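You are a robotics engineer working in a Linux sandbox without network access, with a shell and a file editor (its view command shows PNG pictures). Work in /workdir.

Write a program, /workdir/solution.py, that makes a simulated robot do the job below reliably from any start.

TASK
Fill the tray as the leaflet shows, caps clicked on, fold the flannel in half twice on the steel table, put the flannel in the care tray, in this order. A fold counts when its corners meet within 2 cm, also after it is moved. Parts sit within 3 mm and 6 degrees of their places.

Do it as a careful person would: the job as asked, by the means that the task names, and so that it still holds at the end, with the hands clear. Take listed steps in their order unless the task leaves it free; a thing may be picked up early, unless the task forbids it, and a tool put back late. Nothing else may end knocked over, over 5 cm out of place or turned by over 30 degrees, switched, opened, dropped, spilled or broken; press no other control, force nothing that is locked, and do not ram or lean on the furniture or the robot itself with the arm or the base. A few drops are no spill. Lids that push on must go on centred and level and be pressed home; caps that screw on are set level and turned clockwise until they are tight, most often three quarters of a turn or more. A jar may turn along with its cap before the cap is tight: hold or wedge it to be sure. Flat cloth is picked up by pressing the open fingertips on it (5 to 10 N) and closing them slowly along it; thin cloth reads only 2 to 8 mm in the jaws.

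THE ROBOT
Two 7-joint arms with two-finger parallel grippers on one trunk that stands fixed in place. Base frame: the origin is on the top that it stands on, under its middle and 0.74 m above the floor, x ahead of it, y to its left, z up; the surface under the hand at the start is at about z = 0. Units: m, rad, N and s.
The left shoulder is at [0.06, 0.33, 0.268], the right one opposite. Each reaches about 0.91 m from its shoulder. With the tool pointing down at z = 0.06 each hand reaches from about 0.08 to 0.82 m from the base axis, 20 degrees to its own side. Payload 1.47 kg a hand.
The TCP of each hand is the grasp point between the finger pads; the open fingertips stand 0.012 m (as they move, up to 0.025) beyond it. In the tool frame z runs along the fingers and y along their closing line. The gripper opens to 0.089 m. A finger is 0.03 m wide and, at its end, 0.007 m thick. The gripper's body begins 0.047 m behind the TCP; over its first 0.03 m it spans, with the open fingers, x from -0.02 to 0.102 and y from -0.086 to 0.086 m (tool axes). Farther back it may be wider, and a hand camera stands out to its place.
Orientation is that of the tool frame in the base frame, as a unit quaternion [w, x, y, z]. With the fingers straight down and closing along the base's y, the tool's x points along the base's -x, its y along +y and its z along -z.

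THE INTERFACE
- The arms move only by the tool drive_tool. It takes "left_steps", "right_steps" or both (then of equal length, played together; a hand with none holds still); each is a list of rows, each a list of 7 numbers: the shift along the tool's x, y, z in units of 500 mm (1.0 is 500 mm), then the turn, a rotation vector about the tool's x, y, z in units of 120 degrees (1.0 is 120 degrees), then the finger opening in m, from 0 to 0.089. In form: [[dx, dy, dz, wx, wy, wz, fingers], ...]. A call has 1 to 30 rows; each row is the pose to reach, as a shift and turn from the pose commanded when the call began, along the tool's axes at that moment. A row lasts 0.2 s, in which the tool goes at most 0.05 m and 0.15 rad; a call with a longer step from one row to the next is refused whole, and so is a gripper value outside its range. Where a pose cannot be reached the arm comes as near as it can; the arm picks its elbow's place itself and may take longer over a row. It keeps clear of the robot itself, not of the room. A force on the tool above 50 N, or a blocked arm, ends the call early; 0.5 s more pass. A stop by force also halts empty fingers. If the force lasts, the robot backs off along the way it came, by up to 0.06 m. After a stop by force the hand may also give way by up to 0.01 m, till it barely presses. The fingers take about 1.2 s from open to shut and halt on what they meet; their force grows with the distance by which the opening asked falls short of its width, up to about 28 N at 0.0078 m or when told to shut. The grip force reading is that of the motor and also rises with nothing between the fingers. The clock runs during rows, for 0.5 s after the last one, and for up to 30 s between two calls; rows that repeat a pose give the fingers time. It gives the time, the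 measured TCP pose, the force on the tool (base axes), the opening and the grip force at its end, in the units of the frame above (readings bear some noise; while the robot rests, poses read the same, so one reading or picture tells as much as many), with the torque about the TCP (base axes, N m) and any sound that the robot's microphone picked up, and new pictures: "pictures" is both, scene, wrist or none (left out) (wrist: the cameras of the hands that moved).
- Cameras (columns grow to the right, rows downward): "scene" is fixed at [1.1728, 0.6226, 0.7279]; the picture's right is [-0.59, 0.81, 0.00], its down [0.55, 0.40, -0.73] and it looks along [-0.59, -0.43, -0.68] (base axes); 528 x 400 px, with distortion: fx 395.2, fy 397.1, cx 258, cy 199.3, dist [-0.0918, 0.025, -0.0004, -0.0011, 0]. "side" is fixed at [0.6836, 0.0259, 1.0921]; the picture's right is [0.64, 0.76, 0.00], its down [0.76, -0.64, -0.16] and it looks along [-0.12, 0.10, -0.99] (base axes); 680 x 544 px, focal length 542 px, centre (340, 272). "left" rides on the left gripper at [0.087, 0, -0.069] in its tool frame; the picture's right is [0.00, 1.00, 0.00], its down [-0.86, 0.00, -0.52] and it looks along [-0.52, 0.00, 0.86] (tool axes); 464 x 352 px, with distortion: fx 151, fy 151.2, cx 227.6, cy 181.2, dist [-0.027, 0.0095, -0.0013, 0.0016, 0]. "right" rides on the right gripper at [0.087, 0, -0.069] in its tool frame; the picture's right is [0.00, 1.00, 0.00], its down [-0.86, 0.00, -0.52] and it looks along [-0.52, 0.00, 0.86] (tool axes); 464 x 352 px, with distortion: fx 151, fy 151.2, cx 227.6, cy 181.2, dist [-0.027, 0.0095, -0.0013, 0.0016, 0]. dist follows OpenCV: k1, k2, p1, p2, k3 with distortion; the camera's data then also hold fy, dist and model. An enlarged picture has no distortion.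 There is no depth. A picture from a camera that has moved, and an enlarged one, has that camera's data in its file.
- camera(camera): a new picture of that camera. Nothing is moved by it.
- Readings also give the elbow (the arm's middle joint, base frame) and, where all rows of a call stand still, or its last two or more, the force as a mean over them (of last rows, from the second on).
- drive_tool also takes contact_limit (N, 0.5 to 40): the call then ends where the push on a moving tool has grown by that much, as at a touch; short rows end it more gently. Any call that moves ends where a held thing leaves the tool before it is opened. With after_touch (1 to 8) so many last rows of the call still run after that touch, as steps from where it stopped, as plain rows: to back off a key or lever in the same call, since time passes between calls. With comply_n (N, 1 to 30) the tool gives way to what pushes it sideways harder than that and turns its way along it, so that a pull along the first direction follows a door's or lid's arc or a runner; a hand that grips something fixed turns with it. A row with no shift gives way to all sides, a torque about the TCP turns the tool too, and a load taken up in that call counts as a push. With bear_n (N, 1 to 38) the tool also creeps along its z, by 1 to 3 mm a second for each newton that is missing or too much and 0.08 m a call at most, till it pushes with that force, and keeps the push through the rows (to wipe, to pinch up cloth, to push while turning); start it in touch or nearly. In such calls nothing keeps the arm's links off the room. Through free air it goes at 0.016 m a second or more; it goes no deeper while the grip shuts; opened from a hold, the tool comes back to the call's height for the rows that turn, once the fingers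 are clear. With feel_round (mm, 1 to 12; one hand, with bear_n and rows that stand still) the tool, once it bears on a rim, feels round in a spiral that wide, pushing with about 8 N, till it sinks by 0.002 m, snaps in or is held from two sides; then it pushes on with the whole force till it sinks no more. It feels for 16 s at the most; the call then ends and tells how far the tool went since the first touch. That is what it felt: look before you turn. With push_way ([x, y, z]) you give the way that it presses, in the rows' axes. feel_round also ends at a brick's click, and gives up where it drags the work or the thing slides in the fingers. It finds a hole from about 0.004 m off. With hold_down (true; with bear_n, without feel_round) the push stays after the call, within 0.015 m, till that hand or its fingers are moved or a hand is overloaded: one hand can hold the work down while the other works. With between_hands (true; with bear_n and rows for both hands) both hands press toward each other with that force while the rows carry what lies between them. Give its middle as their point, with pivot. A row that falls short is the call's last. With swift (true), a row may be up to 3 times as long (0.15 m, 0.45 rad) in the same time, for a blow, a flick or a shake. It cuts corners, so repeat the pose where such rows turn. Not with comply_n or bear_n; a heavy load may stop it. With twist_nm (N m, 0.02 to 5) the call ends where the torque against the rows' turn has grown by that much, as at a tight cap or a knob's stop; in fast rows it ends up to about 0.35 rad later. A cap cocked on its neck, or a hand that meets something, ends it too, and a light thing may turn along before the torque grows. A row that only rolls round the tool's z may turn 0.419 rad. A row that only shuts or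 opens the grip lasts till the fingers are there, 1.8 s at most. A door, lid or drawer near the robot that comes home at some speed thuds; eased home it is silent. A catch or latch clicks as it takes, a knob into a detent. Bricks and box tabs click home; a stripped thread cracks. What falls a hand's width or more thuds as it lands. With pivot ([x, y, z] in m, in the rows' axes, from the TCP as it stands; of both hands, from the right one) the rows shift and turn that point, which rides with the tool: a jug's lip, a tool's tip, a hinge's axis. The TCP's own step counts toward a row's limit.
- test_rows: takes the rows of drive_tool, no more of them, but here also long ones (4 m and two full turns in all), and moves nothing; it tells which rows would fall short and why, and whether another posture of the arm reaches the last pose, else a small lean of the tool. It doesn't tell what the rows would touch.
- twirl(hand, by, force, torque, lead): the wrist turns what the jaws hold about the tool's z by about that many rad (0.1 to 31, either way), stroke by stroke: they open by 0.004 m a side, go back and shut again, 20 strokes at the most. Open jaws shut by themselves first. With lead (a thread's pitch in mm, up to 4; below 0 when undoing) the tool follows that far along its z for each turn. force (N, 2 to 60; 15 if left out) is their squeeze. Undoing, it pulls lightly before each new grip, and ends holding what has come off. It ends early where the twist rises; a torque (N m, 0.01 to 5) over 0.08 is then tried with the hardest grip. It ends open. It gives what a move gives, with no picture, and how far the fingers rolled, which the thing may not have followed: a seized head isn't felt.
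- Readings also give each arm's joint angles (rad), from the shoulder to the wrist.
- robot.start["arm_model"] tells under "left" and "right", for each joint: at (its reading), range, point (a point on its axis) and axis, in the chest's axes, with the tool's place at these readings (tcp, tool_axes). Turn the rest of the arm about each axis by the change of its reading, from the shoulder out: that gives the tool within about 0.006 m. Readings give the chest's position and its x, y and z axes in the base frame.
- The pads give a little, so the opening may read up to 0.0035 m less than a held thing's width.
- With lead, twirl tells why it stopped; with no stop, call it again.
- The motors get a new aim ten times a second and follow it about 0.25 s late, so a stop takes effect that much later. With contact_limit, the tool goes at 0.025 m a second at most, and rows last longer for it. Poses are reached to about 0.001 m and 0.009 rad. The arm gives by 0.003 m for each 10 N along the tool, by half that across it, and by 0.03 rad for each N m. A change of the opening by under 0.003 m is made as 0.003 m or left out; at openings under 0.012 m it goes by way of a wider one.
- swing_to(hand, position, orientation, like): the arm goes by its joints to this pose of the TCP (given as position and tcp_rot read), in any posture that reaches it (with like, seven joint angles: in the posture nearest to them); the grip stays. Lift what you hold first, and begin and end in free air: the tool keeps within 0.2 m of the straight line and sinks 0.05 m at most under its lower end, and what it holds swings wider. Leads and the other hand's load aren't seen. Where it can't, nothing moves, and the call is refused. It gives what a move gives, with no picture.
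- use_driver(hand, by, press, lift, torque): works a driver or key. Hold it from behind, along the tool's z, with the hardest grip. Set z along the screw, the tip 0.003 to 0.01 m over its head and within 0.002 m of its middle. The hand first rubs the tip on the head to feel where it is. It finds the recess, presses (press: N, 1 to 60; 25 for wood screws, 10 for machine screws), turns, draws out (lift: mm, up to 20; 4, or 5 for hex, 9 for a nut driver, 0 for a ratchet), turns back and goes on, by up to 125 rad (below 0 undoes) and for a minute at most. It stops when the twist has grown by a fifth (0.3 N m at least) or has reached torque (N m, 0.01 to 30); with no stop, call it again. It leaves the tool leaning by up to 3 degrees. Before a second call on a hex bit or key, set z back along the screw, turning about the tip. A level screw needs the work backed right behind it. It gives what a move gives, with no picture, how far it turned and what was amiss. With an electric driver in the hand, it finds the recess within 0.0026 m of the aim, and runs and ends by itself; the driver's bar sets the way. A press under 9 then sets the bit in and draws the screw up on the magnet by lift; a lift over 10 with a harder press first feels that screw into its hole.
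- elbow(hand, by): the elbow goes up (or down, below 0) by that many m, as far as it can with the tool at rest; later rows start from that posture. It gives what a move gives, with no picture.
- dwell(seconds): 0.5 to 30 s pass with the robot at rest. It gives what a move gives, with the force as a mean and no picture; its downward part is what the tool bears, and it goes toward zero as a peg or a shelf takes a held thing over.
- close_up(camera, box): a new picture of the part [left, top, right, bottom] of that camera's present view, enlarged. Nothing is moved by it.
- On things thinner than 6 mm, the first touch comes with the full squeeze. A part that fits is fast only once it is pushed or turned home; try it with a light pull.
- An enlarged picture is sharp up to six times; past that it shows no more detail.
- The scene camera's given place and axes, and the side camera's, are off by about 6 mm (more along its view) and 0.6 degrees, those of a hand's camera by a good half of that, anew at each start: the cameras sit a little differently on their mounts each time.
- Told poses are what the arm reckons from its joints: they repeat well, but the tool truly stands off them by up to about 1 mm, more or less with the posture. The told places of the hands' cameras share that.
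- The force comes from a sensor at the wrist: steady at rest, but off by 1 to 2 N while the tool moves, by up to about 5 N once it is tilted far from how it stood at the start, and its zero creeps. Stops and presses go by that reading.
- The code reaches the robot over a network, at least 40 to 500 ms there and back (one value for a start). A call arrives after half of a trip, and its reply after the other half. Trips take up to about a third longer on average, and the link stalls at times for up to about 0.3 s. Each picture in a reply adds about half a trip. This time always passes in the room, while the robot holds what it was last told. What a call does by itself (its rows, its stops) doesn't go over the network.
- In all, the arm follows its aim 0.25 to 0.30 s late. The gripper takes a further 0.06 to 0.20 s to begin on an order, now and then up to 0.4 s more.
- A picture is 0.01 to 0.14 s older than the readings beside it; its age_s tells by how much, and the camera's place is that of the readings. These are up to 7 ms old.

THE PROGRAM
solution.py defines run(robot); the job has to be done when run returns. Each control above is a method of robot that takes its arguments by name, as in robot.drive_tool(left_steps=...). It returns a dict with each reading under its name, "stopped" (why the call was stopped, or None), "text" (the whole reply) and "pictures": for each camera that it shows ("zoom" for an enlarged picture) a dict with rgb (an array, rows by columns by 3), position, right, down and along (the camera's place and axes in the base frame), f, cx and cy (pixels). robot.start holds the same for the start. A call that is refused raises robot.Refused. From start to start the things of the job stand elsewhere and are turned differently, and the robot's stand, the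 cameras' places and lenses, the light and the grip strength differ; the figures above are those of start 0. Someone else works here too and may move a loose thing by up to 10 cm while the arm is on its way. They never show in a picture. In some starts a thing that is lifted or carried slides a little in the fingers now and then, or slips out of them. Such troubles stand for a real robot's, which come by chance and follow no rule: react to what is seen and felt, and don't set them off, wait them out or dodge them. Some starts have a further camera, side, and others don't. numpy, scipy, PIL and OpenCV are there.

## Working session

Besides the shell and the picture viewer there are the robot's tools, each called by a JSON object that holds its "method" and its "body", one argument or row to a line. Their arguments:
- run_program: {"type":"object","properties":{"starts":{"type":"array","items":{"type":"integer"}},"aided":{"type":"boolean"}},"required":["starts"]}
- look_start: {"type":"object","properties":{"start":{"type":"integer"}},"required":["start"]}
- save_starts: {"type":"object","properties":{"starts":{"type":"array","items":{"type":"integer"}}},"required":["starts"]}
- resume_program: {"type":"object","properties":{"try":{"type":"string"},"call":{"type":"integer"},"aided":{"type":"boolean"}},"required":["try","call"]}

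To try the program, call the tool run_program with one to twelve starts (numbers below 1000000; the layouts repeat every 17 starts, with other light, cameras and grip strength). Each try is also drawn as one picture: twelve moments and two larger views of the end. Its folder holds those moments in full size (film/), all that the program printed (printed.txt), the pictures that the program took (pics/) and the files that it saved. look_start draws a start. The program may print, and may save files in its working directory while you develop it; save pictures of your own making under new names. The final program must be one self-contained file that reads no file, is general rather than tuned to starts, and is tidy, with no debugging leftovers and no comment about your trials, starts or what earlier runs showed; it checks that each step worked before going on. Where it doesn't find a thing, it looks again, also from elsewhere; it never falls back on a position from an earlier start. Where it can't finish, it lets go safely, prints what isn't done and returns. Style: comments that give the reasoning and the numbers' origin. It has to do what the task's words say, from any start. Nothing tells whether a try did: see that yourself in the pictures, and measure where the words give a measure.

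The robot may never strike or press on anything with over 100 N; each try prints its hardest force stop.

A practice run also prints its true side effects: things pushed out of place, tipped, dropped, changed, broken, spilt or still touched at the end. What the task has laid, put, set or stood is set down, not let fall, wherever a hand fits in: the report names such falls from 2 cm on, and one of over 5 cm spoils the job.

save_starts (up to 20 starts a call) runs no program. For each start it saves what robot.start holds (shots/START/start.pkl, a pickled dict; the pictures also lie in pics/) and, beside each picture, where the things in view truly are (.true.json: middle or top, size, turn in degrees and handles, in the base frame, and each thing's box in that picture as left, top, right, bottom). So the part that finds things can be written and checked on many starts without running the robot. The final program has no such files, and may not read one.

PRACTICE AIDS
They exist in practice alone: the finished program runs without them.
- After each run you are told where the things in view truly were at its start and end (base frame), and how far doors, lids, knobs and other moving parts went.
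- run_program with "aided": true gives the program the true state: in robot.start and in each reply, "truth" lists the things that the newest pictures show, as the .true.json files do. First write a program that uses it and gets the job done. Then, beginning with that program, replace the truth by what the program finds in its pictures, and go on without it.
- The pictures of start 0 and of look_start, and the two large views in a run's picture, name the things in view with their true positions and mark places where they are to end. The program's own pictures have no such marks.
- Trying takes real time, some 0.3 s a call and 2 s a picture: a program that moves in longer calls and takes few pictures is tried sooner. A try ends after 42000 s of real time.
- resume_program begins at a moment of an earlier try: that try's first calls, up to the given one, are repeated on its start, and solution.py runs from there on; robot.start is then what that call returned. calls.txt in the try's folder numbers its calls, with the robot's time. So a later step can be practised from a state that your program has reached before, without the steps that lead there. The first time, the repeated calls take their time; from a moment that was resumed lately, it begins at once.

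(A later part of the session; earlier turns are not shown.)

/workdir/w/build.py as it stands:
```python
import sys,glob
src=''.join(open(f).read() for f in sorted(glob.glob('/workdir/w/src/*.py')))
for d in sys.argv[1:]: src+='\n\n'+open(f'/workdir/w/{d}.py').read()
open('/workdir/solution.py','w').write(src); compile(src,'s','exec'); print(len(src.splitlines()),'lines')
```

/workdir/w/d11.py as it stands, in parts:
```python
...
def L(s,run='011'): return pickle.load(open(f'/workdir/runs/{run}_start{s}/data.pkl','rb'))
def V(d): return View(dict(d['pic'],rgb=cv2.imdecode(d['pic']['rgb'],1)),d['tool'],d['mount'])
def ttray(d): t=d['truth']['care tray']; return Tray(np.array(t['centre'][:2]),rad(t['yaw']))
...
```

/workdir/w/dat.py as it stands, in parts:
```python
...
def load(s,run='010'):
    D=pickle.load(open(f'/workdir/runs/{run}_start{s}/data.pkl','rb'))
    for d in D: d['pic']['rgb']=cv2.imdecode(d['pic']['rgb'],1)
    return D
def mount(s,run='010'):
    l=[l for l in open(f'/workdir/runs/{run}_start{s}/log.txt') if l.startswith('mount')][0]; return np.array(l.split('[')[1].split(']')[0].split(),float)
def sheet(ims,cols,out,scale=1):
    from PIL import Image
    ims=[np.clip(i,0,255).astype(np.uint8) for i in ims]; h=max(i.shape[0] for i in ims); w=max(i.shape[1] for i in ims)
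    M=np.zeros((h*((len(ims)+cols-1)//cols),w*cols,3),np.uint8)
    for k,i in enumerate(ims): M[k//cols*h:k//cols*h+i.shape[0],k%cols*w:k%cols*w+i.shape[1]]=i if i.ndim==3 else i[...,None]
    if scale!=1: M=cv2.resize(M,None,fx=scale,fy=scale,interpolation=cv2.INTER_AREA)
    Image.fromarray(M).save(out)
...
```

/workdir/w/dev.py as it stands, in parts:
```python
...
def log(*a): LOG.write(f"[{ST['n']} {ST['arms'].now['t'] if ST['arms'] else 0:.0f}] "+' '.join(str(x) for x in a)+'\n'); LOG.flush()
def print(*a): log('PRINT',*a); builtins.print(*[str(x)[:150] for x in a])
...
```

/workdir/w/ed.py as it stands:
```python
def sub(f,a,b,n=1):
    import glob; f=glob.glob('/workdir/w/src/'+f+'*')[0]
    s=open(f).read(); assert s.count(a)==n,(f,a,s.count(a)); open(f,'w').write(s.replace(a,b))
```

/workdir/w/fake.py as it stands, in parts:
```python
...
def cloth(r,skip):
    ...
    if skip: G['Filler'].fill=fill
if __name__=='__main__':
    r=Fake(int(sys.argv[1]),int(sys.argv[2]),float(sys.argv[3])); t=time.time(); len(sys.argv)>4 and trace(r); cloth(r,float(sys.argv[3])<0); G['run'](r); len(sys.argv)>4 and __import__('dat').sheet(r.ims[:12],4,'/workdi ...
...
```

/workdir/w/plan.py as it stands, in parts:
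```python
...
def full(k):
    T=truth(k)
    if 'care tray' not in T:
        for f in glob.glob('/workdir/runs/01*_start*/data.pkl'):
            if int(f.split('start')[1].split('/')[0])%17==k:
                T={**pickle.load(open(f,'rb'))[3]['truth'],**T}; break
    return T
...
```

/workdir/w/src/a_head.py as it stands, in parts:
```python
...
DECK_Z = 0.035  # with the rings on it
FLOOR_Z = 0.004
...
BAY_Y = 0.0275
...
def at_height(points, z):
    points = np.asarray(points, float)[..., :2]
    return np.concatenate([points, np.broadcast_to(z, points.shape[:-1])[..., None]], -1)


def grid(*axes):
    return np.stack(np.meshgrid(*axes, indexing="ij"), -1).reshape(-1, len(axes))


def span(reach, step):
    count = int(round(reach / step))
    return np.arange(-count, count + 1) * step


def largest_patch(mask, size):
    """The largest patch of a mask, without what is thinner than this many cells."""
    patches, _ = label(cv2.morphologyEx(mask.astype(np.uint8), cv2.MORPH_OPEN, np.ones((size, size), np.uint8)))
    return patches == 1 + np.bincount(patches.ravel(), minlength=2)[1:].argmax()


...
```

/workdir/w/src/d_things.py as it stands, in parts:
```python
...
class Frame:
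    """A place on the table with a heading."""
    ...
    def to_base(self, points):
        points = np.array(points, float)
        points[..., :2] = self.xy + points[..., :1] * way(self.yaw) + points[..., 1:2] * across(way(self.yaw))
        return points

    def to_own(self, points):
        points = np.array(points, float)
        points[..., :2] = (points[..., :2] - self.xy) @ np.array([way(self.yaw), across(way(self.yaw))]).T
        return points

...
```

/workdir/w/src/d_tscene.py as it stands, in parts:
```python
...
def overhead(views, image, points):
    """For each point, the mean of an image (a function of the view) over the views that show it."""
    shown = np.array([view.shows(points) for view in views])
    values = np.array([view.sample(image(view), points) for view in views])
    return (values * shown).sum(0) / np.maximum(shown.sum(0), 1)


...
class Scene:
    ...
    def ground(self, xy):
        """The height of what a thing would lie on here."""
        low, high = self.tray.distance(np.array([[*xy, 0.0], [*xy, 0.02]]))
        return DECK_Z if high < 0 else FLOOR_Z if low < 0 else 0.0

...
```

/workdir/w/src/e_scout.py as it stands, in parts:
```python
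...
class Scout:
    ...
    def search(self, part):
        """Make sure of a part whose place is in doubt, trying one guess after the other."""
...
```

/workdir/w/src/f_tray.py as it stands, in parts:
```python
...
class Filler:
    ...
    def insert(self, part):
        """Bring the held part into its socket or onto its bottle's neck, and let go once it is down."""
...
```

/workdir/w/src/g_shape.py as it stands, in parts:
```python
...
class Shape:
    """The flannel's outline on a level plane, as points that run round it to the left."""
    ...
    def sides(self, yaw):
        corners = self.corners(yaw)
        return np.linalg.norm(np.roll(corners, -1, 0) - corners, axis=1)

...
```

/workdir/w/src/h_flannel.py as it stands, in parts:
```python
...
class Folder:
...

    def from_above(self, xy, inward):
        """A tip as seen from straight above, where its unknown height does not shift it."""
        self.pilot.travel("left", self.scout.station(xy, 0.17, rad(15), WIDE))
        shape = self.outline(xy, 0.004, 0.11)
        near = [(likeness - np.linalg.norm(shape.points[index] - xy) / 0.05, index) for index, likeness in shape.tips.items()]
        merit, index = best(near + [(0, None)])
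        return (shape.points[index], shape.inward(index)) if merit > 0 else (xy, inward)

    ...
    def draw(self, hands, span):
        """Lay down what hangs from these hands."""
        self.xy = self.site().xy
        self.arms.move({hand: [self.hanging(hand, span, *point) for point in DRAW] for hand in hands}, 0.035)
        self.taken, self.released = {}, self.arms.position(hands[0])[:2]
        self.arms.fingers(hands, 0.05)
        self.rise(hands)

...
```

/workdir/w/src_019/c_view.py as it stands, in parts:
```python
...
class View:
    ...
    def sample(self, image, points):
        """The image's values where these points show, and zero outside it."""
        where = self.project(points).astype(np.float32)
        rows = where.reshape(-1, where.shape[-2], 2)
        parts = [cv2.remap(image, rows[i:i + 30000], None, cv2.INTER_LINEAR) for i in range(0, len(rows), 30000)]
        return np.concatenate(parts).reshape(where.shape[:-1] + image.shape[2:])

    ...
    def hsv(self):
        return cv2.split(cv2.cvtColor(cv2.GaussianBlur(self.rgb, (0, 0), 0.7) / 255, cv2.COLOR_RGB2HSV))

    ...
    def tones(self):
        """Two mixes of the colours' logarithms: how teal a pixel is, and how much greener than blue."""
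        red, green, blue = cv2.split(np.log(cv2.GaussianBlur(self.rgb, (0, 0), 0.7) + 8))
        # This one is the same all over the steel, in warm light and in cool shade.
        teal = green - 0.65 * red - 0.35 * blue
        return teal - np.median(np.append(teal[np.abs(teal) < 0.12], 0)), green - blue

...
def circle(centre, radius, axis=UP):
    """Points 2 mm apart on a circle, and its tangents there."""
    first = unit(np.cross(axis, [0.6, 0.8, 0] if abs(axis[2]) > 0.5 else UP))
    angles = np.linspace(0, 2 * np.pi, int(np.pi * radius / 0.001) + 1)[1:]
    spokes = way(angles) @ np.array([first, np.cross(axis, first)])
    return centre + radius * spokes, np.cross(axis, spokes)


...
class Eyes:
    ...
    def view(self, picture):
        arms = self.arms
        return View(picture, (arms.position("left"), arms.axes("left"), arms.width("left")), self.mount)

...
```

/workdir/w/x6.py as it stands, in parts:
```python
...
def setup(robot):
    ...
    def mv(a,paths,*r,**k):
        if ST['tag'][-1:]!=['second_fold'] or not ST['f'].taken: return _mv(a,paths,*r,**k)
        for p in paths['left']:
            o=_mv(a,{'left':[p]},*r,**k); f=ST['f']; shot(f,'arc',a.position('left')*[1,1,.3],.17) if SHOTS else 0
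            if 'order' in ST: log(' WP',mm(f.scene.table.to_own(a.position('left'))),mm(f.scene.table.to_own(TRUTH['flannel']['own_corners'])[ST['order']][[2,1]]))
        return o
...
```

```bash
cd /workdir; python3 - <<E
import re,glob,numpy as np
from scipy.spatial.distance import pdist
S=[]
for f in sorted(glob.glob('runs/022*/log.txt')):
    for l in open(f):
        if "RES ['stow']" in l: S.append(np.array(eval(re.search(r'STACK (\[\[.*\]\])',l).group(1)))[:,:2])
for dx in(0,-4,-6,-8,-10):
  for dy in(0,3):
    m=[pdist(np.r_[[[0,0]],s+[[0,0],[dx,dy],[dx,dy]]]).max() for s in S]; print(dx,dy,np.round(m).astype(int))
E
grep -h "look 2" runs/022_start*/log.txt | sed -E 's/at \[\[.*blunt/blunt/' | cut -c1-170; ls runs/022_start797 runs/022_start828 | head -80 | tr '\n' ' '
```

```text
0 0 [17 17 19 18 18 11 14 15 10 18 12 23 35 13 17 15]
0 3 [17 16 19 16 18 11 16 13  9 19 14 21 33 13 19 13]
-4 0 [13 14 19 15 14 11 17 12  8 14 16 20 33  9 14 12]
-4 3 [13 14 19 13 14 13 19 10  9 15 17 18 30  9 16 10]
-6 0 [11 14 20 14 14 12 19 11  9 12 18 19 32  9 13 11]
-6 3 [11 14 21 11 14 14 21  8 11 13 19 17 29  9 15  8]
-8 0 [ 9 14 22 13 14 14 21 10 11 10 20 18 31  9 11 10]
-8 3 [ 9 14 22 10 14 16 22  7 12 12 21 16 28  9 14  7]
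-10 0 [ 8 14 24 12 14 16 22  9 13  9 22 18 30 10 10  9]
-10 3 [ 7 14 24  9 14 17 24  6 14 10 22 15 27  9 13  6]
[110 196] look 2 True sides [151, 157, 149, 147] blunt [2, 3, 2, 0] area 0.25 mis 2 STACK [[-1, 3, 5], [13, -1, 7], [14, -4, 19]] max 17 base [30, 34, 3]
[129 237] look 2 True sides [143, 156, 162, 147] blunt [0, 3, 4, 5] area 0.26 mis 12 STACK [[3, 3, 5], [14, -1, 5], [17, -3, 18]] max 17 base [540, 233, 7]
[143 265] look 2 True sides [144, 152, 160, 151] blunt [3, 3, 4, 5] area 0.26 mis 12 STACK [[1, 3, 5], [15, 0, 5], [16, -5, 19]] max 17 base [544, 237, 7]
[111 200] look 2 True sides [149, 154, 147, 151] blunt [6, 4, 3, 1] area 0.25 mis 15 STACK [[-2, 2, 5], [11, -4, 8], [4, -1, 23]] max 14 base [81, 33, 3]
[130 242] look 2 True sides [154, 159, 146, 153] blunt [6, 2, 5, 5] area 0.26 mis 17 STACK [[4, 1, 5], [16, -6, 7], [4, 1, 22]] max 17 base [547, 236, 7]
[147 274] look 2 False sides [363, 648, 335, 186] blunt [39, 24, 305, 0] area 0.29 mis 2 STRIP [[-75, 14, 9], [10, -4, 4]] base [513, 215, 7]
[111 203] look 2 True sides [155, 151, 145, 153] blunt [9, 3, 3, 2] area 0.25 mis 19 STACK [[-6, 6, 7], [6, -2, 11], [-11, 2, 22]] max 17 base [21, 39, 3]
[130 244] look 2 True sides [158, 154, 148, 157] blunt [9, 4, 3, 9] area 0.26 mis 23 STACK [[-8, 8, 5], [5, -2, 11], [-13, 5, 20]] max 20 base [446, 237, 7]
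[144 267] look 2 True sides [156, 152, 149, 152] blunt [8, 4, 2, 8] area 0.26 mis 29 STACK [[-8, 7, 5], [4, -3, 11], [-17, -1, 20]] max 21 base [446, 233, 7]
[111 220] look 2 True sides [150, 152, 150, 152] blunt [5, 3, 3, 2] area 0.25 mis 14 STACK [[-2, 1, 7], [11, -8, 7], [5, -4, 21]] max 15 base [30, 38, 3]
[130 261] look 2 True sides [150, 156, 156, 144] blunt [5, 6, 2, 5] area 0.25 mis 13 STACK [[-2, 7, 5], [12, -4, 8], [7, 1, 21]] max 17 base [536, 218, 7]
[144 289] look 2 True sides [152, 155, 155, 147] blunt [5, 10, 3, 4] area 0.26 mis 12 STACK [[-1, 5, 5], [13, -6, 6], [4, -4, 21]] max 19 base [541, 219, 7]
[110 222] look 2 True sides [151, 151, 147, 149] blunt [6, 3, 3, 2] area 0.25 mis 15 STACK [[-2, 2, 5], [9, -2, 9], [1, -2, 22]] max 12 base [80, 30, 3]
[129 267] look 2 True sides [155, 154, 147, 151] blunt [5, 3, 3, 3] area 0.26 mis 17 STACK [[8, 2, 5], [18, -2, 6], [4, 1, 22]] max 18 base [552, 233, 7]
[111 225] look 2 True sides [151, 154, 149, 149] blunt [3, 4, 2, 2] area 0.25 mis 14 STACK [[1, -3, 6], [7, 0, 11], [1, -2, 22]] max 7 base [30, 37, 3]
[130 268] look 2 True sides [157, 153, 148, 152] blunt [5, 3, 1, 4] area 0.26 mis 17 STACK [[2, -6, 7], [8, -4, 11], [-2, 1, 26]] max 11 base [446, 235, 7]
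[252 544] look 2 True sides [143, 156, 146, 147] blunt [2, 3, 5, 3] area 0.24 mis 13 STACK [[-6, -1, 6], [-3, -9, 14], [-6, -2, 21]] max 10 base [51, 33, 3]
[271 586] look 2 True sides [142, 159, 152, 142] blunt [1, 2, 5, 2] area 0.25 mis 79 STACK [[-3, 8, 19], [-6, 1, 29], [-10, 10, 34]] max 14 base [444, 243, 7]
[110 199] look 2 True sides [151, 157, 151, 150] blunt [4, 3, 2, 3] area 0.26 mis 12 STACK [[-1, 1, 6], [13, -8, 7], [11, -4, 20]] max 17 base [21, 38, 3]
[129 240] look 2 True sides [142, 155, 162, 141] blunt [3, 3, 4, 5] area 0.25 mis 13 STACK [[1, 5, 5], [13, -4, 7], [12, -1, 20]] max 15 base [539, 224, 7]
[143 268] look 2 True sides [139, 151, 162, 146] blunt [7, 2, 4, 4] area 0.25 mis 13 STACK [[1, 4, 5], [13, -6, 8], [11, -3, 19]] max 16 base [542, 226, 7]
[111 230] look 2 True sides [149, 152, 146, 147] blunt [5, 4, 2, 2] area 0.25 mis 13 STACK [[-4, 3, 6], [8, -2, 11], [3, -5, 23]] max 13 base [81, 29, 3]
[130 272] look 2 True sides [150, 155, 148, 153] blunt [4, 2, 3, 5] area 0.25 mis 15 STACK [[-4, 7, 9], [4, 1, 16], [-2, 4, 27]] max 10 base [537, 241, 7]
[130 283] look 2 True sides [148, 156, 151, 146] blunt [2, 3, 2, 4] area 0.25 mis 12 STACK [[-1, -2, 6], [14, 0, 12], [11, -6, 26]] max 15 base [33, 34, 3]
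[149 325] look 2 True sides [155, 160, 151, 153] blunt [1, 3, 4, 4] area 0.27 mis 15 STACK [[4, 6, 11], [18, 3, 15], [12, 4, 31]] max 18 base [457, 241, 7]
[228 485] look 2 True sides [141, 156, 149, 145] blunt [2, 3, 5, 4] area 0.24 mis 13 STACK [[-1, -1, 7], [-3, 0, 12], [-5, -4, 24]] max 6 base [33, 39, 3]
[247 528] look 2 True sides [148, 157, 151, 148] blunt [4, 2, 6, 4] area 0.25 mis 17 STACK [[0, -4, 6], [-4, 0, 11], [-11, 1, 23]] max 13 base [436, 230, 7]
[110 235] look 2 True sides [149, 149, 149, 150] blunt [6, 3, 2, 1] area 0.25 mis 13 STACK [[-4, 3, 6], [13, -4, 6], [12, -15, 16]] max 24 base [31, 33, 3]
[129 280] look 2 True sides [151, 150, 152, 146] blunt [1, 7, 1, 2] area 0.25 mis 14 STACK [[-1, 4, 5], [14, -2, 2], [14, -13, 17]] max 23 base [543, 224, 7]
[230 513] look 2 True sides [155, 155, 152, 158] blunt [11, 3, 2, 4] area 0.26 mis 13 STACK [[-11, 10, 4], [18, -8, -1], [10, 0, 16]] max 34 base [9, 19, 5]
[249 561] look 2 True sides [166, 159, 157, 145] blunt [3, 17, 2, 4] area 0.27 mis 14 STACK [[-4, 12, 6], [20, -14, 0], [16, -7, 16]] max 35 base [546, 231, 7]
[110 194] look 2 True sides [146, 155, 147, 150] blunt [4, 3, 3, 2] area 0.25 mis 13 STACK [[-4, 4, 5], [10, -4, 10], [3, -3, 20]] max 16 base [81, 38, 3]
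[129 233] look 2 True sides [151, 157, 147, 153] blunt [5, 2, 4, 4] area 0.26 mis 16 STACK [[3, 6, 5], [13, -1, 10], [4, 2, 22]] max 13 base [552, 240, 7]
[291 576] look 2 True sides [151, 158, 149, 152] blunt [4, 2, 5, 2] area 0.26 mis 14 STACK [[-2, 1, 5], [15, -4, 9], [10, 6, 18]] max 17 base [71, 39, 3]
[312 618] look 2 True sides [76, 184, 217, 225] blunt [2, 1, 7, 68] area 0.29 mis 151 STACK [[3, 0, 5], [15, -1, 9], [15, 9, 15]] max 17 base [554, 245, 7]
[111 195] look 2 True sides [151, 152, 146, 152] blunt [7, 4, 3, 3] area 0.25 mis 15 STACK [[-7, 1, 8], [6, -6, 9], [-4, -4, 24]] max 15 base [13, 44, 3]
[130 235] look 2 True sides [155, 157, 149, 161] blunt [6, 2, 5, 6] area 0.27 mis 15 STACK [[-4, 2, 6], [8, -7, 9], [4, -3, 21]] max 16 base [452, 231, 7]
runs/022_start797: calls.txt data.pkl film film.png log.txt pics printed.txt solution.py state_108.pkl state_111.pkl state_127.pkl state_130.pkl state_142.pkl state_145.pkl state_162.pkl state_165.pkl state_182.pkl state_187.pkl state_204.pkl state_207.pkl state_219.pkl state_222.pkl state_249.pkl state_252.pkl state_268.pkl state_271.pkl state_28.pkl state_43.pkl state_62.pkl state_65.pkl state_78.pkl state_81.pkl v_00_drawn.png v_01_laid.png v_02_arc.png v_03_arc.png v_04_arc.png v_05_arc.png v_06_arc.png v_07_arc.png v_08_over.png v_09_laid.png v_10_over.png v_11_laid.png v_12_drawn.png v_13_drawn.png v_14_drawn.png v_15_drawn.png v_16_laid.png v_17_arc.png v_18_arc.png v_19_arc.png v_20_arc.png v_21_arc.png v_22_arc.png v_23_over.png v_24_laid.png v_25_over.png v_26_laid.png  runs/022_start828: calls.txt data.pkl film film.png log.txt pics printed.txt solution.py state_107.pkl state_110.pkl state_126.pkl state_129.pkl state_140.pkl state_143.pkl state_160.pkl state_163.pkl state_179.pkl state_182.pkl 
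```

```bash
cd /workdir; cat w/vs.py; python3 - <<E
import pickle,cv2,numpy as np
ims=[]
for s,n in((797,271),(828,312)):
    D=pickle.load(open(f'runs/022_start{s}/data.pkl','rb'))
    d=[d for d in D if abs(d['n']-n)<=1][-1]; im=cv2.imdecode(d['pic']['rgb'],1)[...,::-1]; ims.append(cv2.resize(im,(600,455)))
import glob
for s in(797,828):
    ims.append(cv2.resize(cv2.imread(sorted(glob.glob(f'runs/022_start{s}/v_*laid.png'))[-1]),(600,455)))
cv2.imwrite('/tmp/a.png',np.vstack([np.hstack(ims[:2]),np.hstack(ims[2:])]))
E
```

```text
import sys,glob,cv2,numpy as np; sys.path.insert(0,'/workdir/w'); from dat import sheet
run,starts,tags=sys.argv[1],sys.argv[2].split(','),sys.argv[3].split(','); ims=[]
for s in starts:
    for t in tags:
        f=sorted(glob.glob(f'/workdir/runs/{run}_start{s}/v_*{t}.png')); im=cv2.imread(f[0])[...,::-1].copy() if f else np.zeros((400,528,3),np.uint8)
        cv2.putText(im,s+' '+t,(5,22),0,.8,(255,255,0),2); ims.append(im)
sheet(ims,int(sys.argv[5]) if len(sys.argv)>5 else len(tags),'/tmp/a.png',float(sys.argv[4]) if len(sys.argv)>4 else .6)
```

View /tmp/a.png

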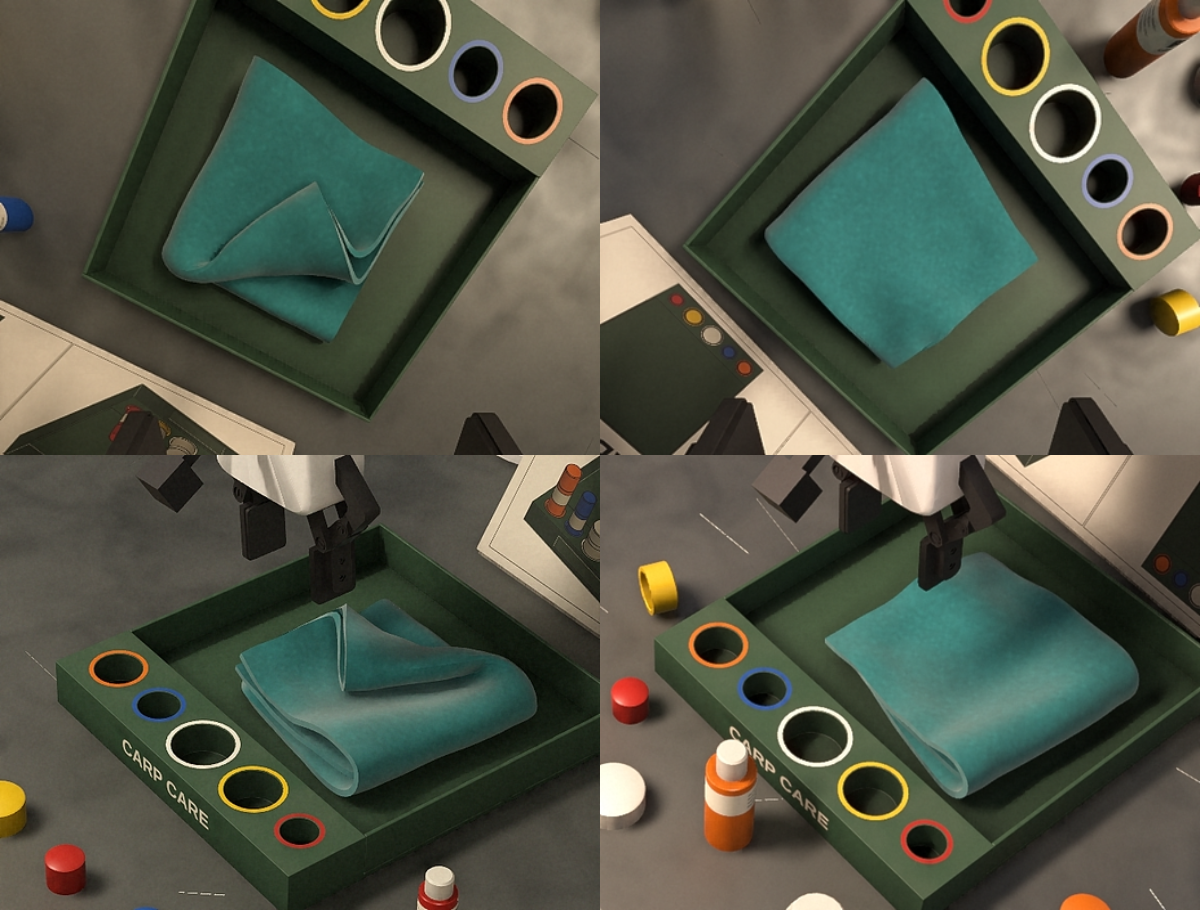

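```bash
cd /workdir; cat w/st.py; cat w/d11.py; grep -n "def cloth" -A22 w/src/c_view.py
```

```text
from d11 import *
class Rob:
    class Refused(Exception): pass
def state(run,s,n):
    S=pickle.load(open(f'/workdir/runs/{run}_start{s}/state_{n}.pkl','rb')); r=Rob(); r.start=S['start']; arms=Arms(r); arms.now=S['now']; sc=Scene()
    sc.table=Frame(*S['table']); sc.tray=Tray(*S['tray']); sc.leaflet=Leaflet(*S['leaflet']); pi=Pilot(arms,sc); sc.placed=[p for p in PARTS if str(p) in S['placed']]
    return Folder(arms,None,sc,pi,None)
class Sh:
    def __init__(s,c): s.c=c; s.middle=c.mean(0)
    def corners(s,y): return s.c
from dat import *
g=lib(); globals().update({k:v for k,v in g.items() if k!='__name__'})
def L(s,run='011'): return pickle.load(open(f'/workdir/runs/{run}_start{s}/data.pkl','rb'))
def V(d): return View(dict(d['pic'],rgb=cv2.imdecode(d['pic']['rgb'],1)),d['tool'],d['mount'])
def ttray(d): t=d['truth']['care tray']; return Tray(np.array(t['centre'][:2]),rad(t['yaw']))
def draw(im,v,pts,c=(255,0,255)):
    for u in v.project(pts): cv2.circle(im,tuple(np.clip(u,-99,999).astype(int)),0,c,-1)
    return im
86:    def cloth(self, tray_tone):
87-        """How well each pixel fits the flannel, from 0 to 1."""
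88-        # The flannel is 0.45 teal and its sheen 0.12.  The tray is 0.22 teal, but 0.21 greener than the flannel.
89-        teal, greener = self.tones[0], self.tones[1] - tray_tone
90-        return np.clip(teal / 0.2, 0, 1) * (greener < np.interp(teal, [0.27, 0.4], [-0.11, 0])) * (greener > -0.5)
91-
92-    def edges(self, blur):
93-        """The colour gradient's outer product (xx, xy, yy); roots even out light and shade."""
94-        if blur not in self.gradients:
95-            soft = cv2.GaussianBlur(np.sqrt(self.rgb / 255), (0, 0), blur)
96-            dx, dy = (cv2.Sobel(soft, cv2.CV_32F, *order, scale=blur / 3.2) for order in ((1, 0), (0, 1)))
97-            self.gradients[blur] = np.dstack([(a * b).sum(2) for a, b in ((dx, dx), (dx, dy), (dy, dy))])
98-        return self.gradients[blur]
99-
100-    def match(self, outline, moves=0.0, leeway=0.0):
101-        """How well each point of an outline (points, tangents), so moved, lies on an edge: 0 to 1."""
102-        points, tangents = outline
103-        x, y = unit(self.project(points + 1e-3 * tangents) - self.project(points)).astype(np.float32).T
104-        # The outlines themselves are true to about 0.5 mm.
105-        edges = self.edges(max(1, round(0.7 * max(leeway, 0.0005) / self.pixel(points.mean(0)))))
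106-        xx, xy, yy = np.moveaxis(self.sample(edges, points + moves), -1, 0)
107-        along = np.maximum(x * x * xx + 2 * x * y * xy + y * y * yy, 0)
108-        over = np.sqrt(np.maximum(xx + yy - along, 0))
```

```bash
cd /workdir; python3 w/build.py; grep -n "tray_tone" w/src/*.py; cd w; python3 - <<E
from st import *
for s,n in((828,312),):
    D=L(s,'022'); d=[d for d in D if abs(d['n']-n)<=1][-1]; v=V(d); t=ttray(d)
    ims=[v.rgb.astype(np.uint8).copy()]
    for tone in(None,):
        fl=at_height(t.to_base([[-.1,-.06],[.1,-.06],[.1,.12],[-.1,.12],[0,0.02]]),.004)
        print(v.sample(v.tones[0],fl),v.sample(v.tones[1],fl))
        tone=np.median(v.sample(v.tones[1],at_height(t.to_base(np.c_[np.linspace(-.1,.1,20),np.full(20,-.14)]),DECK_Z))); print(tone)
        m=v.cloth(tone); ims.append((np.dstack([m]*3)*255).astype(np.uint8))
        sh=Shape(v,m,t.to_base([0,BAY_Y]),.014); print(sh.area/.09,sh.sides(t.yaw)); draw(ims[0],v,at_height(sh.points,.014))
    cv2.imwrite('/tmp/a.png',np.hstack(ims)[...,::-1])
E
```

```text
2085 lines
w/src/c_view.py:86:    def cloth(self, tray_tone):
w/src/c_view.py:89:        teal, greener = self.tones[0], self.tones[1] - tray_tone
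w/src/d_tscene.py:37:        self.tray_tone = None  # the tray's colour in this light, which sets it off from the flannel
w/src/d_tscene.py:106:        if self.tray_tone is None:
w/src/d_tscene.py:108:            self.tray_tone = np.median(overhead(views, lambda view: view.tones[1], floor))
w/src/d_tscene.py:109:        teal = largest_patch(overhead(views, lambda view: view.cloth(self.tray_tone), at_height(AREA, 0.02)) > 0.4, 5)
w/src/h_flannel.py:112:        return Shape(view, view.cloth(self.scene.tray_tone), xy, z)
[0.09 0.15 0.24 0.21 0.47] [0.2  0.24 0.32 0.29 0.06]
0.11763109
0.24237222222222224 [0.15 0.16 0.14 0.14]
```

View /tmp/a.png

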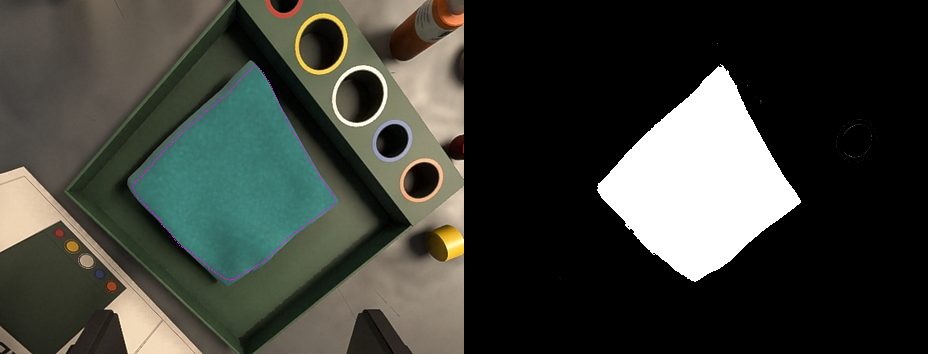

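```bash
cd /workdir; sed -n 100,118p w/src/d_tscene.py; sed -n 55,85p w/src/c_view.py; cd w; python3 - <<E
from st import *
ims=[]
for s,n in((828,312),):
    D=L(s,'022'); t=ttray(D[0]); print([(d['n'],d['tag']) for d in D[:8]])
    vs=[V(d) for d in D if 'survey' in d['tag']]
    fl=at_height(t.to_base([0,BAY_Y]+grid(span(.08,.01),span(.08,.01))),FLOOR_Z); tone=np.median(overhead(vs,lambda v:v.tones[1],fl)); print(tone)
    d=[d for d in D if abs(d['n']-n)<=1][-1]; v=V(d)
    im=v.rgb.astype(np.uint8).copy(); m=v.cloth(tone)
    sh=Shape(v,m,t.to_base([0,BAY_Y]),.014); print(sh.area/.09,sh.sides(t.yaw)); draw(im,v,at_height(sh.points,.014))
    cv2.imwrite('/tmp/a.png',np.hstack([im,(np.dstack([m]*3)*255).astype(np.uint8),(np.dstack([np.clip((v.tones[1]+.1)*2,0,1)]*3)*255).astype(np.uint8)])[...,::-1])
E
```

```text
        match, tray = best(tray.fitted([sight(view, tray.outline()) for view in views], 0.03, 0.15) for tray in trays)
        if match > 0.22:
            self.tray = tray
        return match > 0.22

    def find_cloth(self, views):
        if self.tray_tone is None:
            floor = self.tray.to_base(grid(span(0.08, 0.01), span(0.08, 0.01), [FLOOR_Z]))
            self.tray_tone = np.median(overhead(views, lambda view: view.tones[1], floor))
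        teal = largest_patch(overhead(views, lambda view: view.cloth(self.tray_tone), at_height(AREA, 0.02)) > 0.4, 5)
        self.heap = Heap(AREA[teal])

    def spots(self, part, views):
        """The likeliest places for a part: blobs of its colour on the table, clear of the leaflet."""
        colour = overhead(views, lambda view: view.colours[part.colour], at_height(AREA, min(part.height / 2, 0.02)))
        blobs = gaussian_filter(colour, 0.008 / CELL) - gaussian_filter(colour, 0.025 / CELL)
        x, y = np.moveaxis(self.leaflet.to_own(AREA), -1, 0)
        # The table is 0.75 deep, and ends 1.05 beyond the mast.
        free = ((np.abs(x) > Leaflet.HALF) | (y < 0)) & (np.abs(self.table.to_own(AREA) - [0.52, 0.36]) < [0.5, 0.36]).all(-1)
            share = (side - eye[0]) / np.minimum(rays[..., 0], -1e-6)
            out = np.abs(eye[1] + share * rays[..., 1]) - opening / 2
            back = tip_length(opening) + 0.002 - eye[2] - share * rays[..., 2]
            free &= (share > 1) | (back < 0) | (out < -0.0015) | (out > 0.012 + 0.7 * back)
        return free

    @cached_property
    def hsv(self):
        return cv2.split(cv2.cvtColor(cv2.GaussianBlur(self.rgb, (0, 0), 0.7) / 255, cv2.COLOR_RGB2HSV))

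    @cached_property
    def colours(self):
        """For each colour, how well each pixel fits it, from 0 to 1."""
        hue, saturation, value = self.hsv
        lit = np.clip((value - 0.05) / 0.05, 0, 1)
        maps = {}
        for name, (middle, half, least) in HUES.items():
            off = np.abs((hue - middle + 180) % 360 - 180)
            maps[name] = np.clip((half - off) / 4 + 0.5, 0, 1) * np.clip((saturation / least - 1) * 3 + 0.5, 0, 1) * lit
        # Warm light tints white, and the steel is a darker white.
        maps["white"] = np.clip((0.4 - saturation) / 0.1, 0, 1) * value
        return maps

    @cached_property
    def tones(self):
        """Two mixes of the colours' logarithms: how teal a pixel is, and how much greener than blue."""
        red, green, blue = cv2.split(np.log(cv2.GaussianBlur(self.rgb, (0, 0), 0.7) + 8))
        # This one is the same all over the steel, in warm light and in cool shade.
        teal = green - 0.65 * red - 0.35 * blue
        return teal - np.median(np.append(teal[np.abs(teal) < 0.12], 0)), green - blue

[(6, 'take_stock/survey'), (7, 'take_stock/survey'), (8, 'take_stock/survey'), (10, 'take_stock/survey'), (11, 'take_stock/survey'), (12, 'take_stock/survey'), (14, 'take_stock/survey'), (15, 'take_stock/survey')]
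0.28057289123535156
0.2888833333333333 [0.08 0.18 0.21 0.22]
```

View /tmp/a.png

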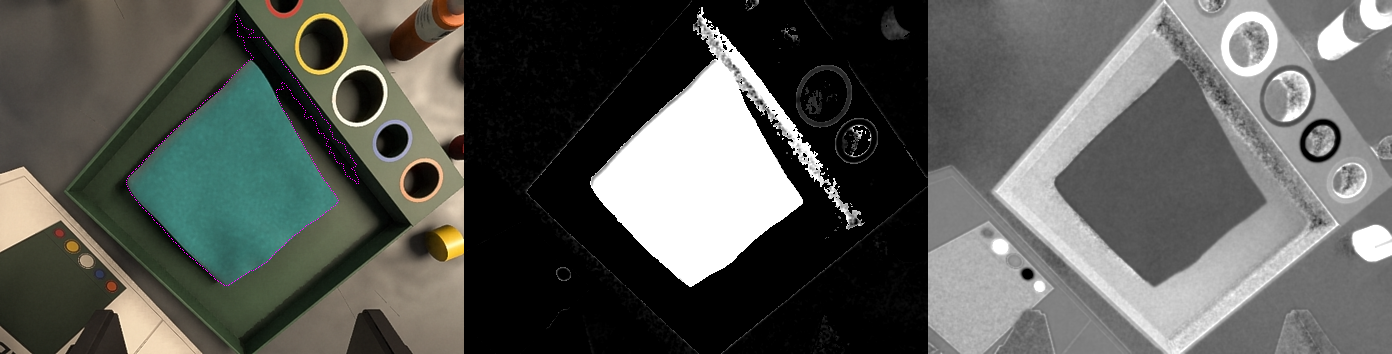

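```bash
cd /workdir/w; cat > /tmp/t1.py <<'E'
import sys; sys.path.insert(0,'/workdir/w')
from st import *
import glob
from multiprocessing import Pool
def f(a):
    run,s=a; D=L(s,run); t=ttray(D[0]); vs=[V(d) for d in D if 'survey' in d['tag']]
    fl=at_height(t.to_base([0,BAY_Y]+grid(span(.08,.01),span(.08,.01))),FLOOR_Z); tone=np.median(overhead(vs,lambda v:v.tones[1],fl))
    ds=[d for d in D if d['tag'].endswith('look') and 'flannel' in d['truth'] and np.linalg.norm(np.array(d['truth']['flannel']['centre'][:2])-ttray(d).xy)<.1]
    if not ds: return ''
    d=ds[0]; v=V(d); m=v.cloth(tone)>.5; G=cv2.GaussianBlur(v.rgb,(0,0),.7)[...,1]
    core=largest_patch(m&(G>45),3); core=maximum_filter(core,3); wall=m&~maximum_filter(core,9); fl=np.median(v.sample(G,at_height(ttray(d).to_base([[-.105,-.06],[.105,-.06],[.105,.12],[-.105,.12]]),.004)))
    return f"{run} {s} tone {tone:.2f} floor {fl:.0f} cloth {np.percentile(G[core&m],[.2,2,50]).round()} false n {wall.sum()} {np.percentile(G[wall],[10,50,75,90]).round() if wall.any() else ''}"
A=[(p.split('/')[-1][:3],int(p.split('start')[1])) for r in('019','021','022') for p in sorted(glob.glob(f'/workdir/runs/{r}_start*'))]
print('\n'.join(filter(None,Pool(4).map(f,A))))
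E
python3 /tmp/t1.py
```

```text
019 681 tone 0.32 floor 47 cloth [ 30.  80. 119.] false n 2178 [ 8. 20. 24. 28.]
019 682 tone 0.25 floor 51 cloth [ 30.  72. 102.] false n 564 [11. 28. 49. 61.]
019 683 tone 0.26 floor 57 cloth [ 22.  68. 118.] false n 7644 [12. 20. 27. 30.]
019 685 tone 0.22 floor 56 cloth [ 37.  86. 119.] false n 160 [28. 59. 68. 76.]
019 688 tone 0.23 floor 51 cloth [ 21.  82. 113.] false n 2730 [17. 28. 31. 34.]
019 690 tone 0.27 floor 43 cloth [25. 55. 98.] false n 2311 [15. 23. 28. 31.]
019 693 tone 0.23 floor 56 cloth [ 48.  89. 134.] false n 184 [21. 76. 80. 81.]
019 696 tone 0.28 floor 77 cloth [ 30.  84. 151.] false n 6048 [22. 32. 39. 44.]
022 767 tone 0.30 floor 49 cloth [ 33.  69. 116.] false n 4911 [20. 36. 43. 47.]
022 777 tone 0.21 floor 48 cloth [ 18.  69. 102.] false n 8746 [12. 24. 31. 35.]
022 780 tone 0.21 floor 36 cloth [27. 52. 84.] false n 400 [ 9. 24. 30. 79.]
022 784 tone 0.31 floor 51 cloth [ 31.  70. 110.] false n 1031 [10. 30. 69. 88.]
022 794 tone 0.29 floor 57 cloth [ 40.  82. 120.] false n 544 [24. 36. 39. 40.]
022 797 tone 0.34 floor 63 cloth [ 21.  83. 121.] false n 1837 [ 5. 15. 20. 21.]
022 801 tone 0.26 floor 50 cloth [ 37.  84. 117.] false n 465 [12. 77. 97. 98.]
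022 811 tone 0.21 floor 46 cloth [26. 63. 97.] false n 3142 [18. 28. 34. 35.]
022 814 tone 0.26 floor 52 cloth [ 25.  63. 105.] false n 1520 [ 7. 17. 21. 24.]
022 818 tone 0.31 floor 57 cloth [ 34.  69. 123.] false n 880 [ 4. 12. 94. 98.]
022 828 tone 0.28 floor 57 cloth [ 19.  69. 107.] false n 3496 [ 5.  9. 15. 17.]
022 831 tone 0.24 floor 75 cloth [ 20.  83. 142.] false n 1270 [17. 23. 25. 26.]
```

```bash
cd /workdir/w; cat > /tmp/t1.py <<'E'
import sys; sys.path.insert(0,'/workdir/w')
from st import *
import glob
from multiprocessing import Pool
def f(a):
    run,s=a; D=L(s,run); t=ttray(D[0]); vs=[V(d) for d in D if 'survey' in d['tag']]
    fl=at_height(t.to_base([0,BAY_Y]+grid(span(.08,.01),span(.08,.01))),FLOOR_Z); tone=np.median(overhead(vs,lambda v:v.tones[1],fl)); out=[]
    for d in D:
        if not(d['tag'].endswith(('look','from_above','corner')) and 'flannel' in d['truth']): continue
        v=V(d); m=v.cloth(tone); val=v.hsv[2]; xy=np.array(d['truth']['flannel']['centre'][:2])
        try: a=Shape(v,m,xy,.01); ref=np.median(val[m>.9]); b=Shape(v,m*(val>.38*ref),xy,.01)
        except Trouble: continue
        h=max(cdist(a.points,b.points).min(0).max(),cdist(a.points,b.points).min(1).max()); im=None
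        if h>.005:
            im=v.rgb.astype(np.uint8).copy(); draw(im,v,at_height(a.points,.01)); draw(im,v,at_height(b.points,.01),(255,255,0)); cv2.putText(im,f"{s} {d['n']} {h*1e3:.0f}",(5,22),0,.8,(255,255,0),2)
        out.append((h,im))
    return out
A=[(p.split('/')[-1][:3],int(p.split('start')[1])) for r in('019','022') for p in sorted(glob.glob(f'/workdir/runs/{r}_start*'))]
R=sum(Pool(4).map(f,A),[]); h=np.array([r[0] for r in R]); print(len(h),[(h>x).sum() for x in(.002,.005,.01,.02)])
R=sorted([r for r in R if r[1] is not None],key=lambda r:-r[0]); sheet([r[1] for r in R[:20]],5,'/tmp/a.png',.7)
E
python3 /tmp/t1.py
```

```text
435 [np.int64(138), np.int64(106), np.int64(79), np.int64(52)]
```

View /tmp/a.png

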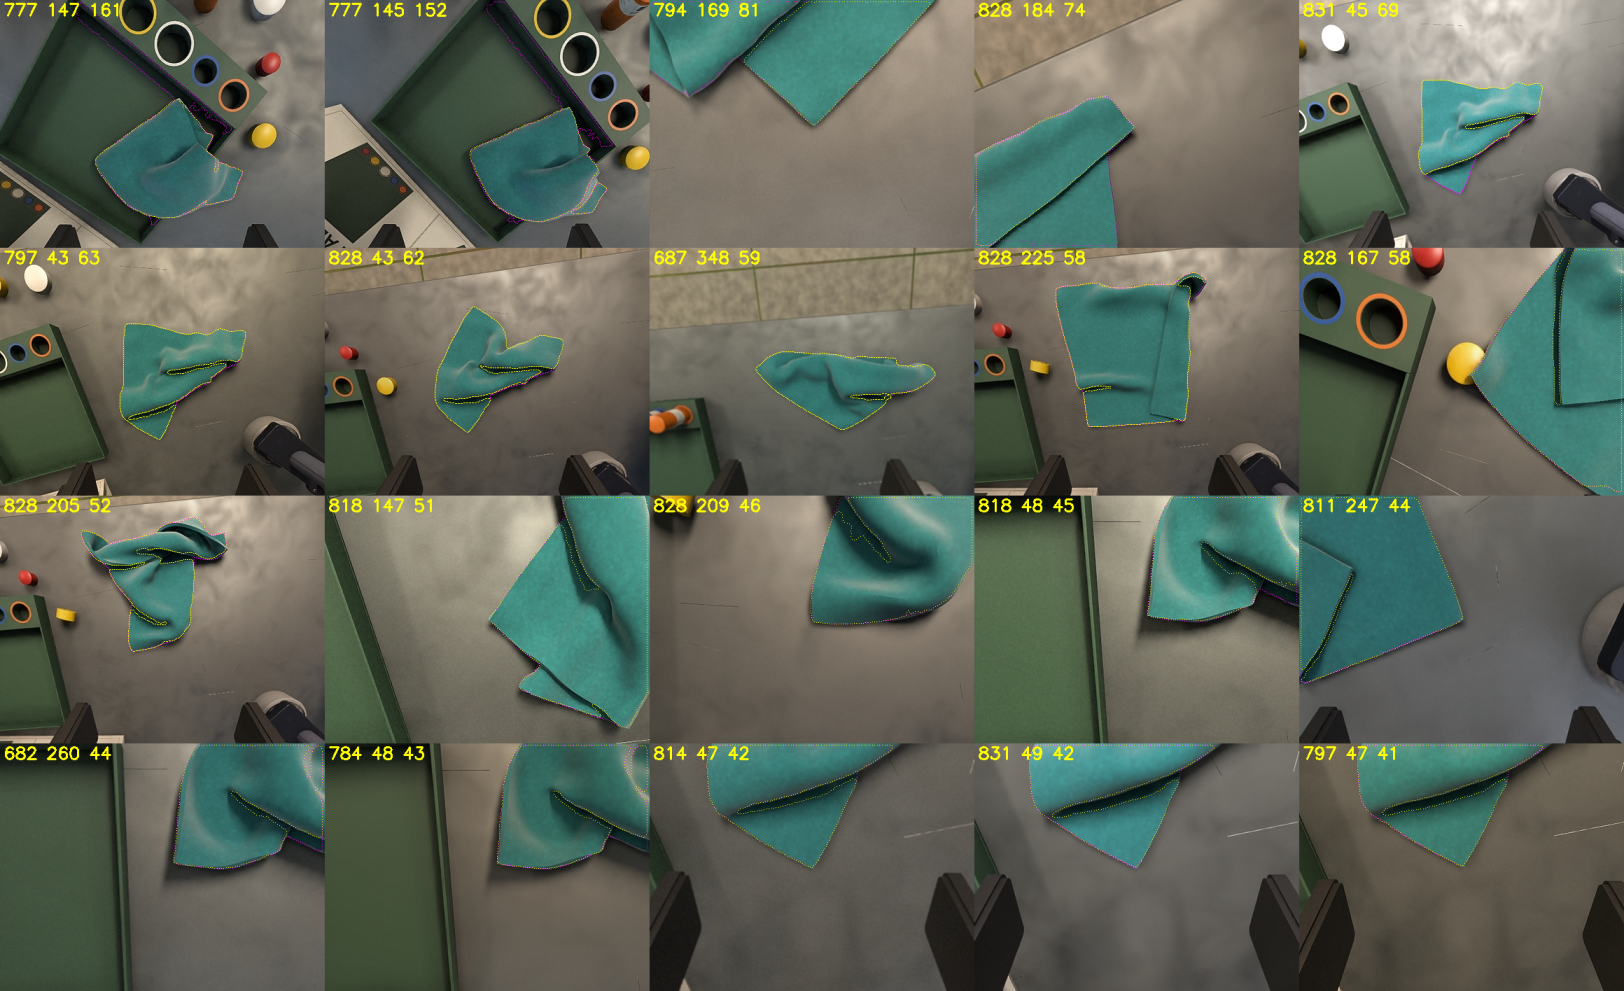

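```bash
cd /workdir/w; python3 - <<'E'
from ed import sub
sub('h_','''        return Shape(view, view.cloth(self.scene.tray_tone), xy, z)''','''        cloth, light = view.cloth(self.scene.tray_tone), view.hsv[2]
        if self.scene.ground(xy):
            # In deep shade, the bay's walls lose the green that sets them off from the flannel.
            cloth = cloth * (light > 0.42 * np.average(light, weights=cloth + 1e-9))
        return Shape(view, cloth, xy, z)''')
sub('h_','late=0.013','late=0.006')
sub('h_','- 0.071 * aside','- 0.069 * aside')
sub('h_','(0.02 - 1.3 * pull)','(0.017 - 1.4 * pull)')
E
grep -n "def ground" -A5 src/*.py; cat sq.sh; cd ..; python3 w/build.py; cd w; cat > /tmp/t2.py <<'E'
import sys; sys.path.insert(0,'/workdir/w')
from st import *
import re
def seq(run,s,n0=0):
    D=L(s,run); S=pickle.load(open(sorted(glob.glob(f'/workdir/runs/{run}_start{s}/state_*.pkl'))[0],'rb')); T=Frame(*S['table']); LL=open(f'/workdir/runs/{run}_start{s}/log.txt').read().splitlines(); ims=[]
    for i,l in enumerate(LL):
        if '] look ' not in l: continue
        n=int(l[1:].split()[0]); 
        if n<n0: continue
        d=[d for d in D if d['n']<=n and d['tag'].endswith('look')][-1]; v=V(d)
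        uu,vv=np.meshgrid(np.linspace(-.05,.45,320),np.linspace(.45,-.05,320)); c=at_height(T.to_base(np.dstack([uu,vv]).reshape(-1,2)).reshape(320,320,2),.004)
        im=np.ascontiguousarray(np.dstack([v.sample(v.rgb[...,k],c) for k in range(3)]).astype(np.uint8)); px=lambda p:(int((p[0]+.05)*640),int((.45-p[1])*640))
        if 'flannel' in d['truth']:
            for k,p in enumerate(T.to_own(d['truth']['flannel']['own_corners'])): cv2.putText(im,str(k),(px(p)[0]-5,px(p)[1]+5),0,.5,(255,255,255),2)
        act=''
        for m in LL[i+1:]:
            if '] look ' in m: break
            if re.search(r'\] (spread|peel|first_fold|second_fold|stow)$',m): act=m.split()[-1]
            if 'Setback' in m: act+=' SET'
            if '  take' in m:
                for h,(w,p,_) in eval(m[m.index('{'):]).items(): cv2.circle(im,px(np.array(p)/1e3),7,(255,0,0) if h=='right' else (255,255,0),2); act+=f' {w*1e3:.1f}'
        cv2.putText(im,f"{s} {n} {act}",(3,15),0,.5,(255,255,0),1); ims.append(im)
    return ims
import glob
if __name__=='__main__':
    ims=[]
    for s in sys.argv[2].split(','): q=seq(sys.argv[1],s,int(sys.argv[3]))[:int(sys.argv[4])]; ims+=q+[np.zeros_like(q[0])]*(-len(q)%6)
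    sheet(ims,6,'/tmp/a.png',.85)
E
cp /tmp/t2.py sqv.py; python3 sqv.py 022 794,811 140 12
```

```text
src/d_tscene.py:58:    def ground(self, xy):
src/d_tscene.py-59-        """The height of what a thing would lie on here."""
src/d_tscene.py-60-        low, high = self.tray.distance(np.array([[*xy, 0.0], [*xy, 0.02]]))
src/d_tscene.py-61-        return DECK_Z if high < 0 else FLOOR_Z if low < 0 else 0.0
src/d_tscene.py-62-
src/d_tscene.py-63-    def find_table(self, views):
# usage: sq.sh RUN START...   one line per try
r=$1; shift
for s in "$@"; do echo "== $s $(grep VAR /workdir/runs/${r}_start$s/log.txt | sed 's/.*VAR//; s/.short.*//' | tr -d "' ")"
sed -n '/ look /,$p' /workdir/runs/${r}_start$s/log.txt | grep " RES\| look \|stowed\|\] peel\|\] spread\|PRINT Set" | sed 's/np.float64//g; s/, /,/g' | sed -E "s/^\[[0-9]+ [0-9]+\] *//; s/look 0 .*area ([0-9.]+).*/a\1/; s/look 1 \w+ sides (\[[^]]*\]).*/l1\1/; s/look 2 \w+ sides (\[[^]]*\]).* mis ([0-9]+).*/l2\1 m\2/; s/ base \[([-0-9]+),.*/ u\1/; s/RES \[.([a-z_]+).\] *(STRIP|STACK)?/\1/; s/first_fold/F1/; s/second_fold/F2/; s/PRINT Setback with the flannel: /!/; s/stopped in row ([0-9]+) \((.).*left the tool.*/slip\2\1/; s/the fingers did not get it/miss/; s/the arm does not get there/reach/" | uniq | head -${N:-30} | tr '\n' '|'; echo; done
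2089 lines
```

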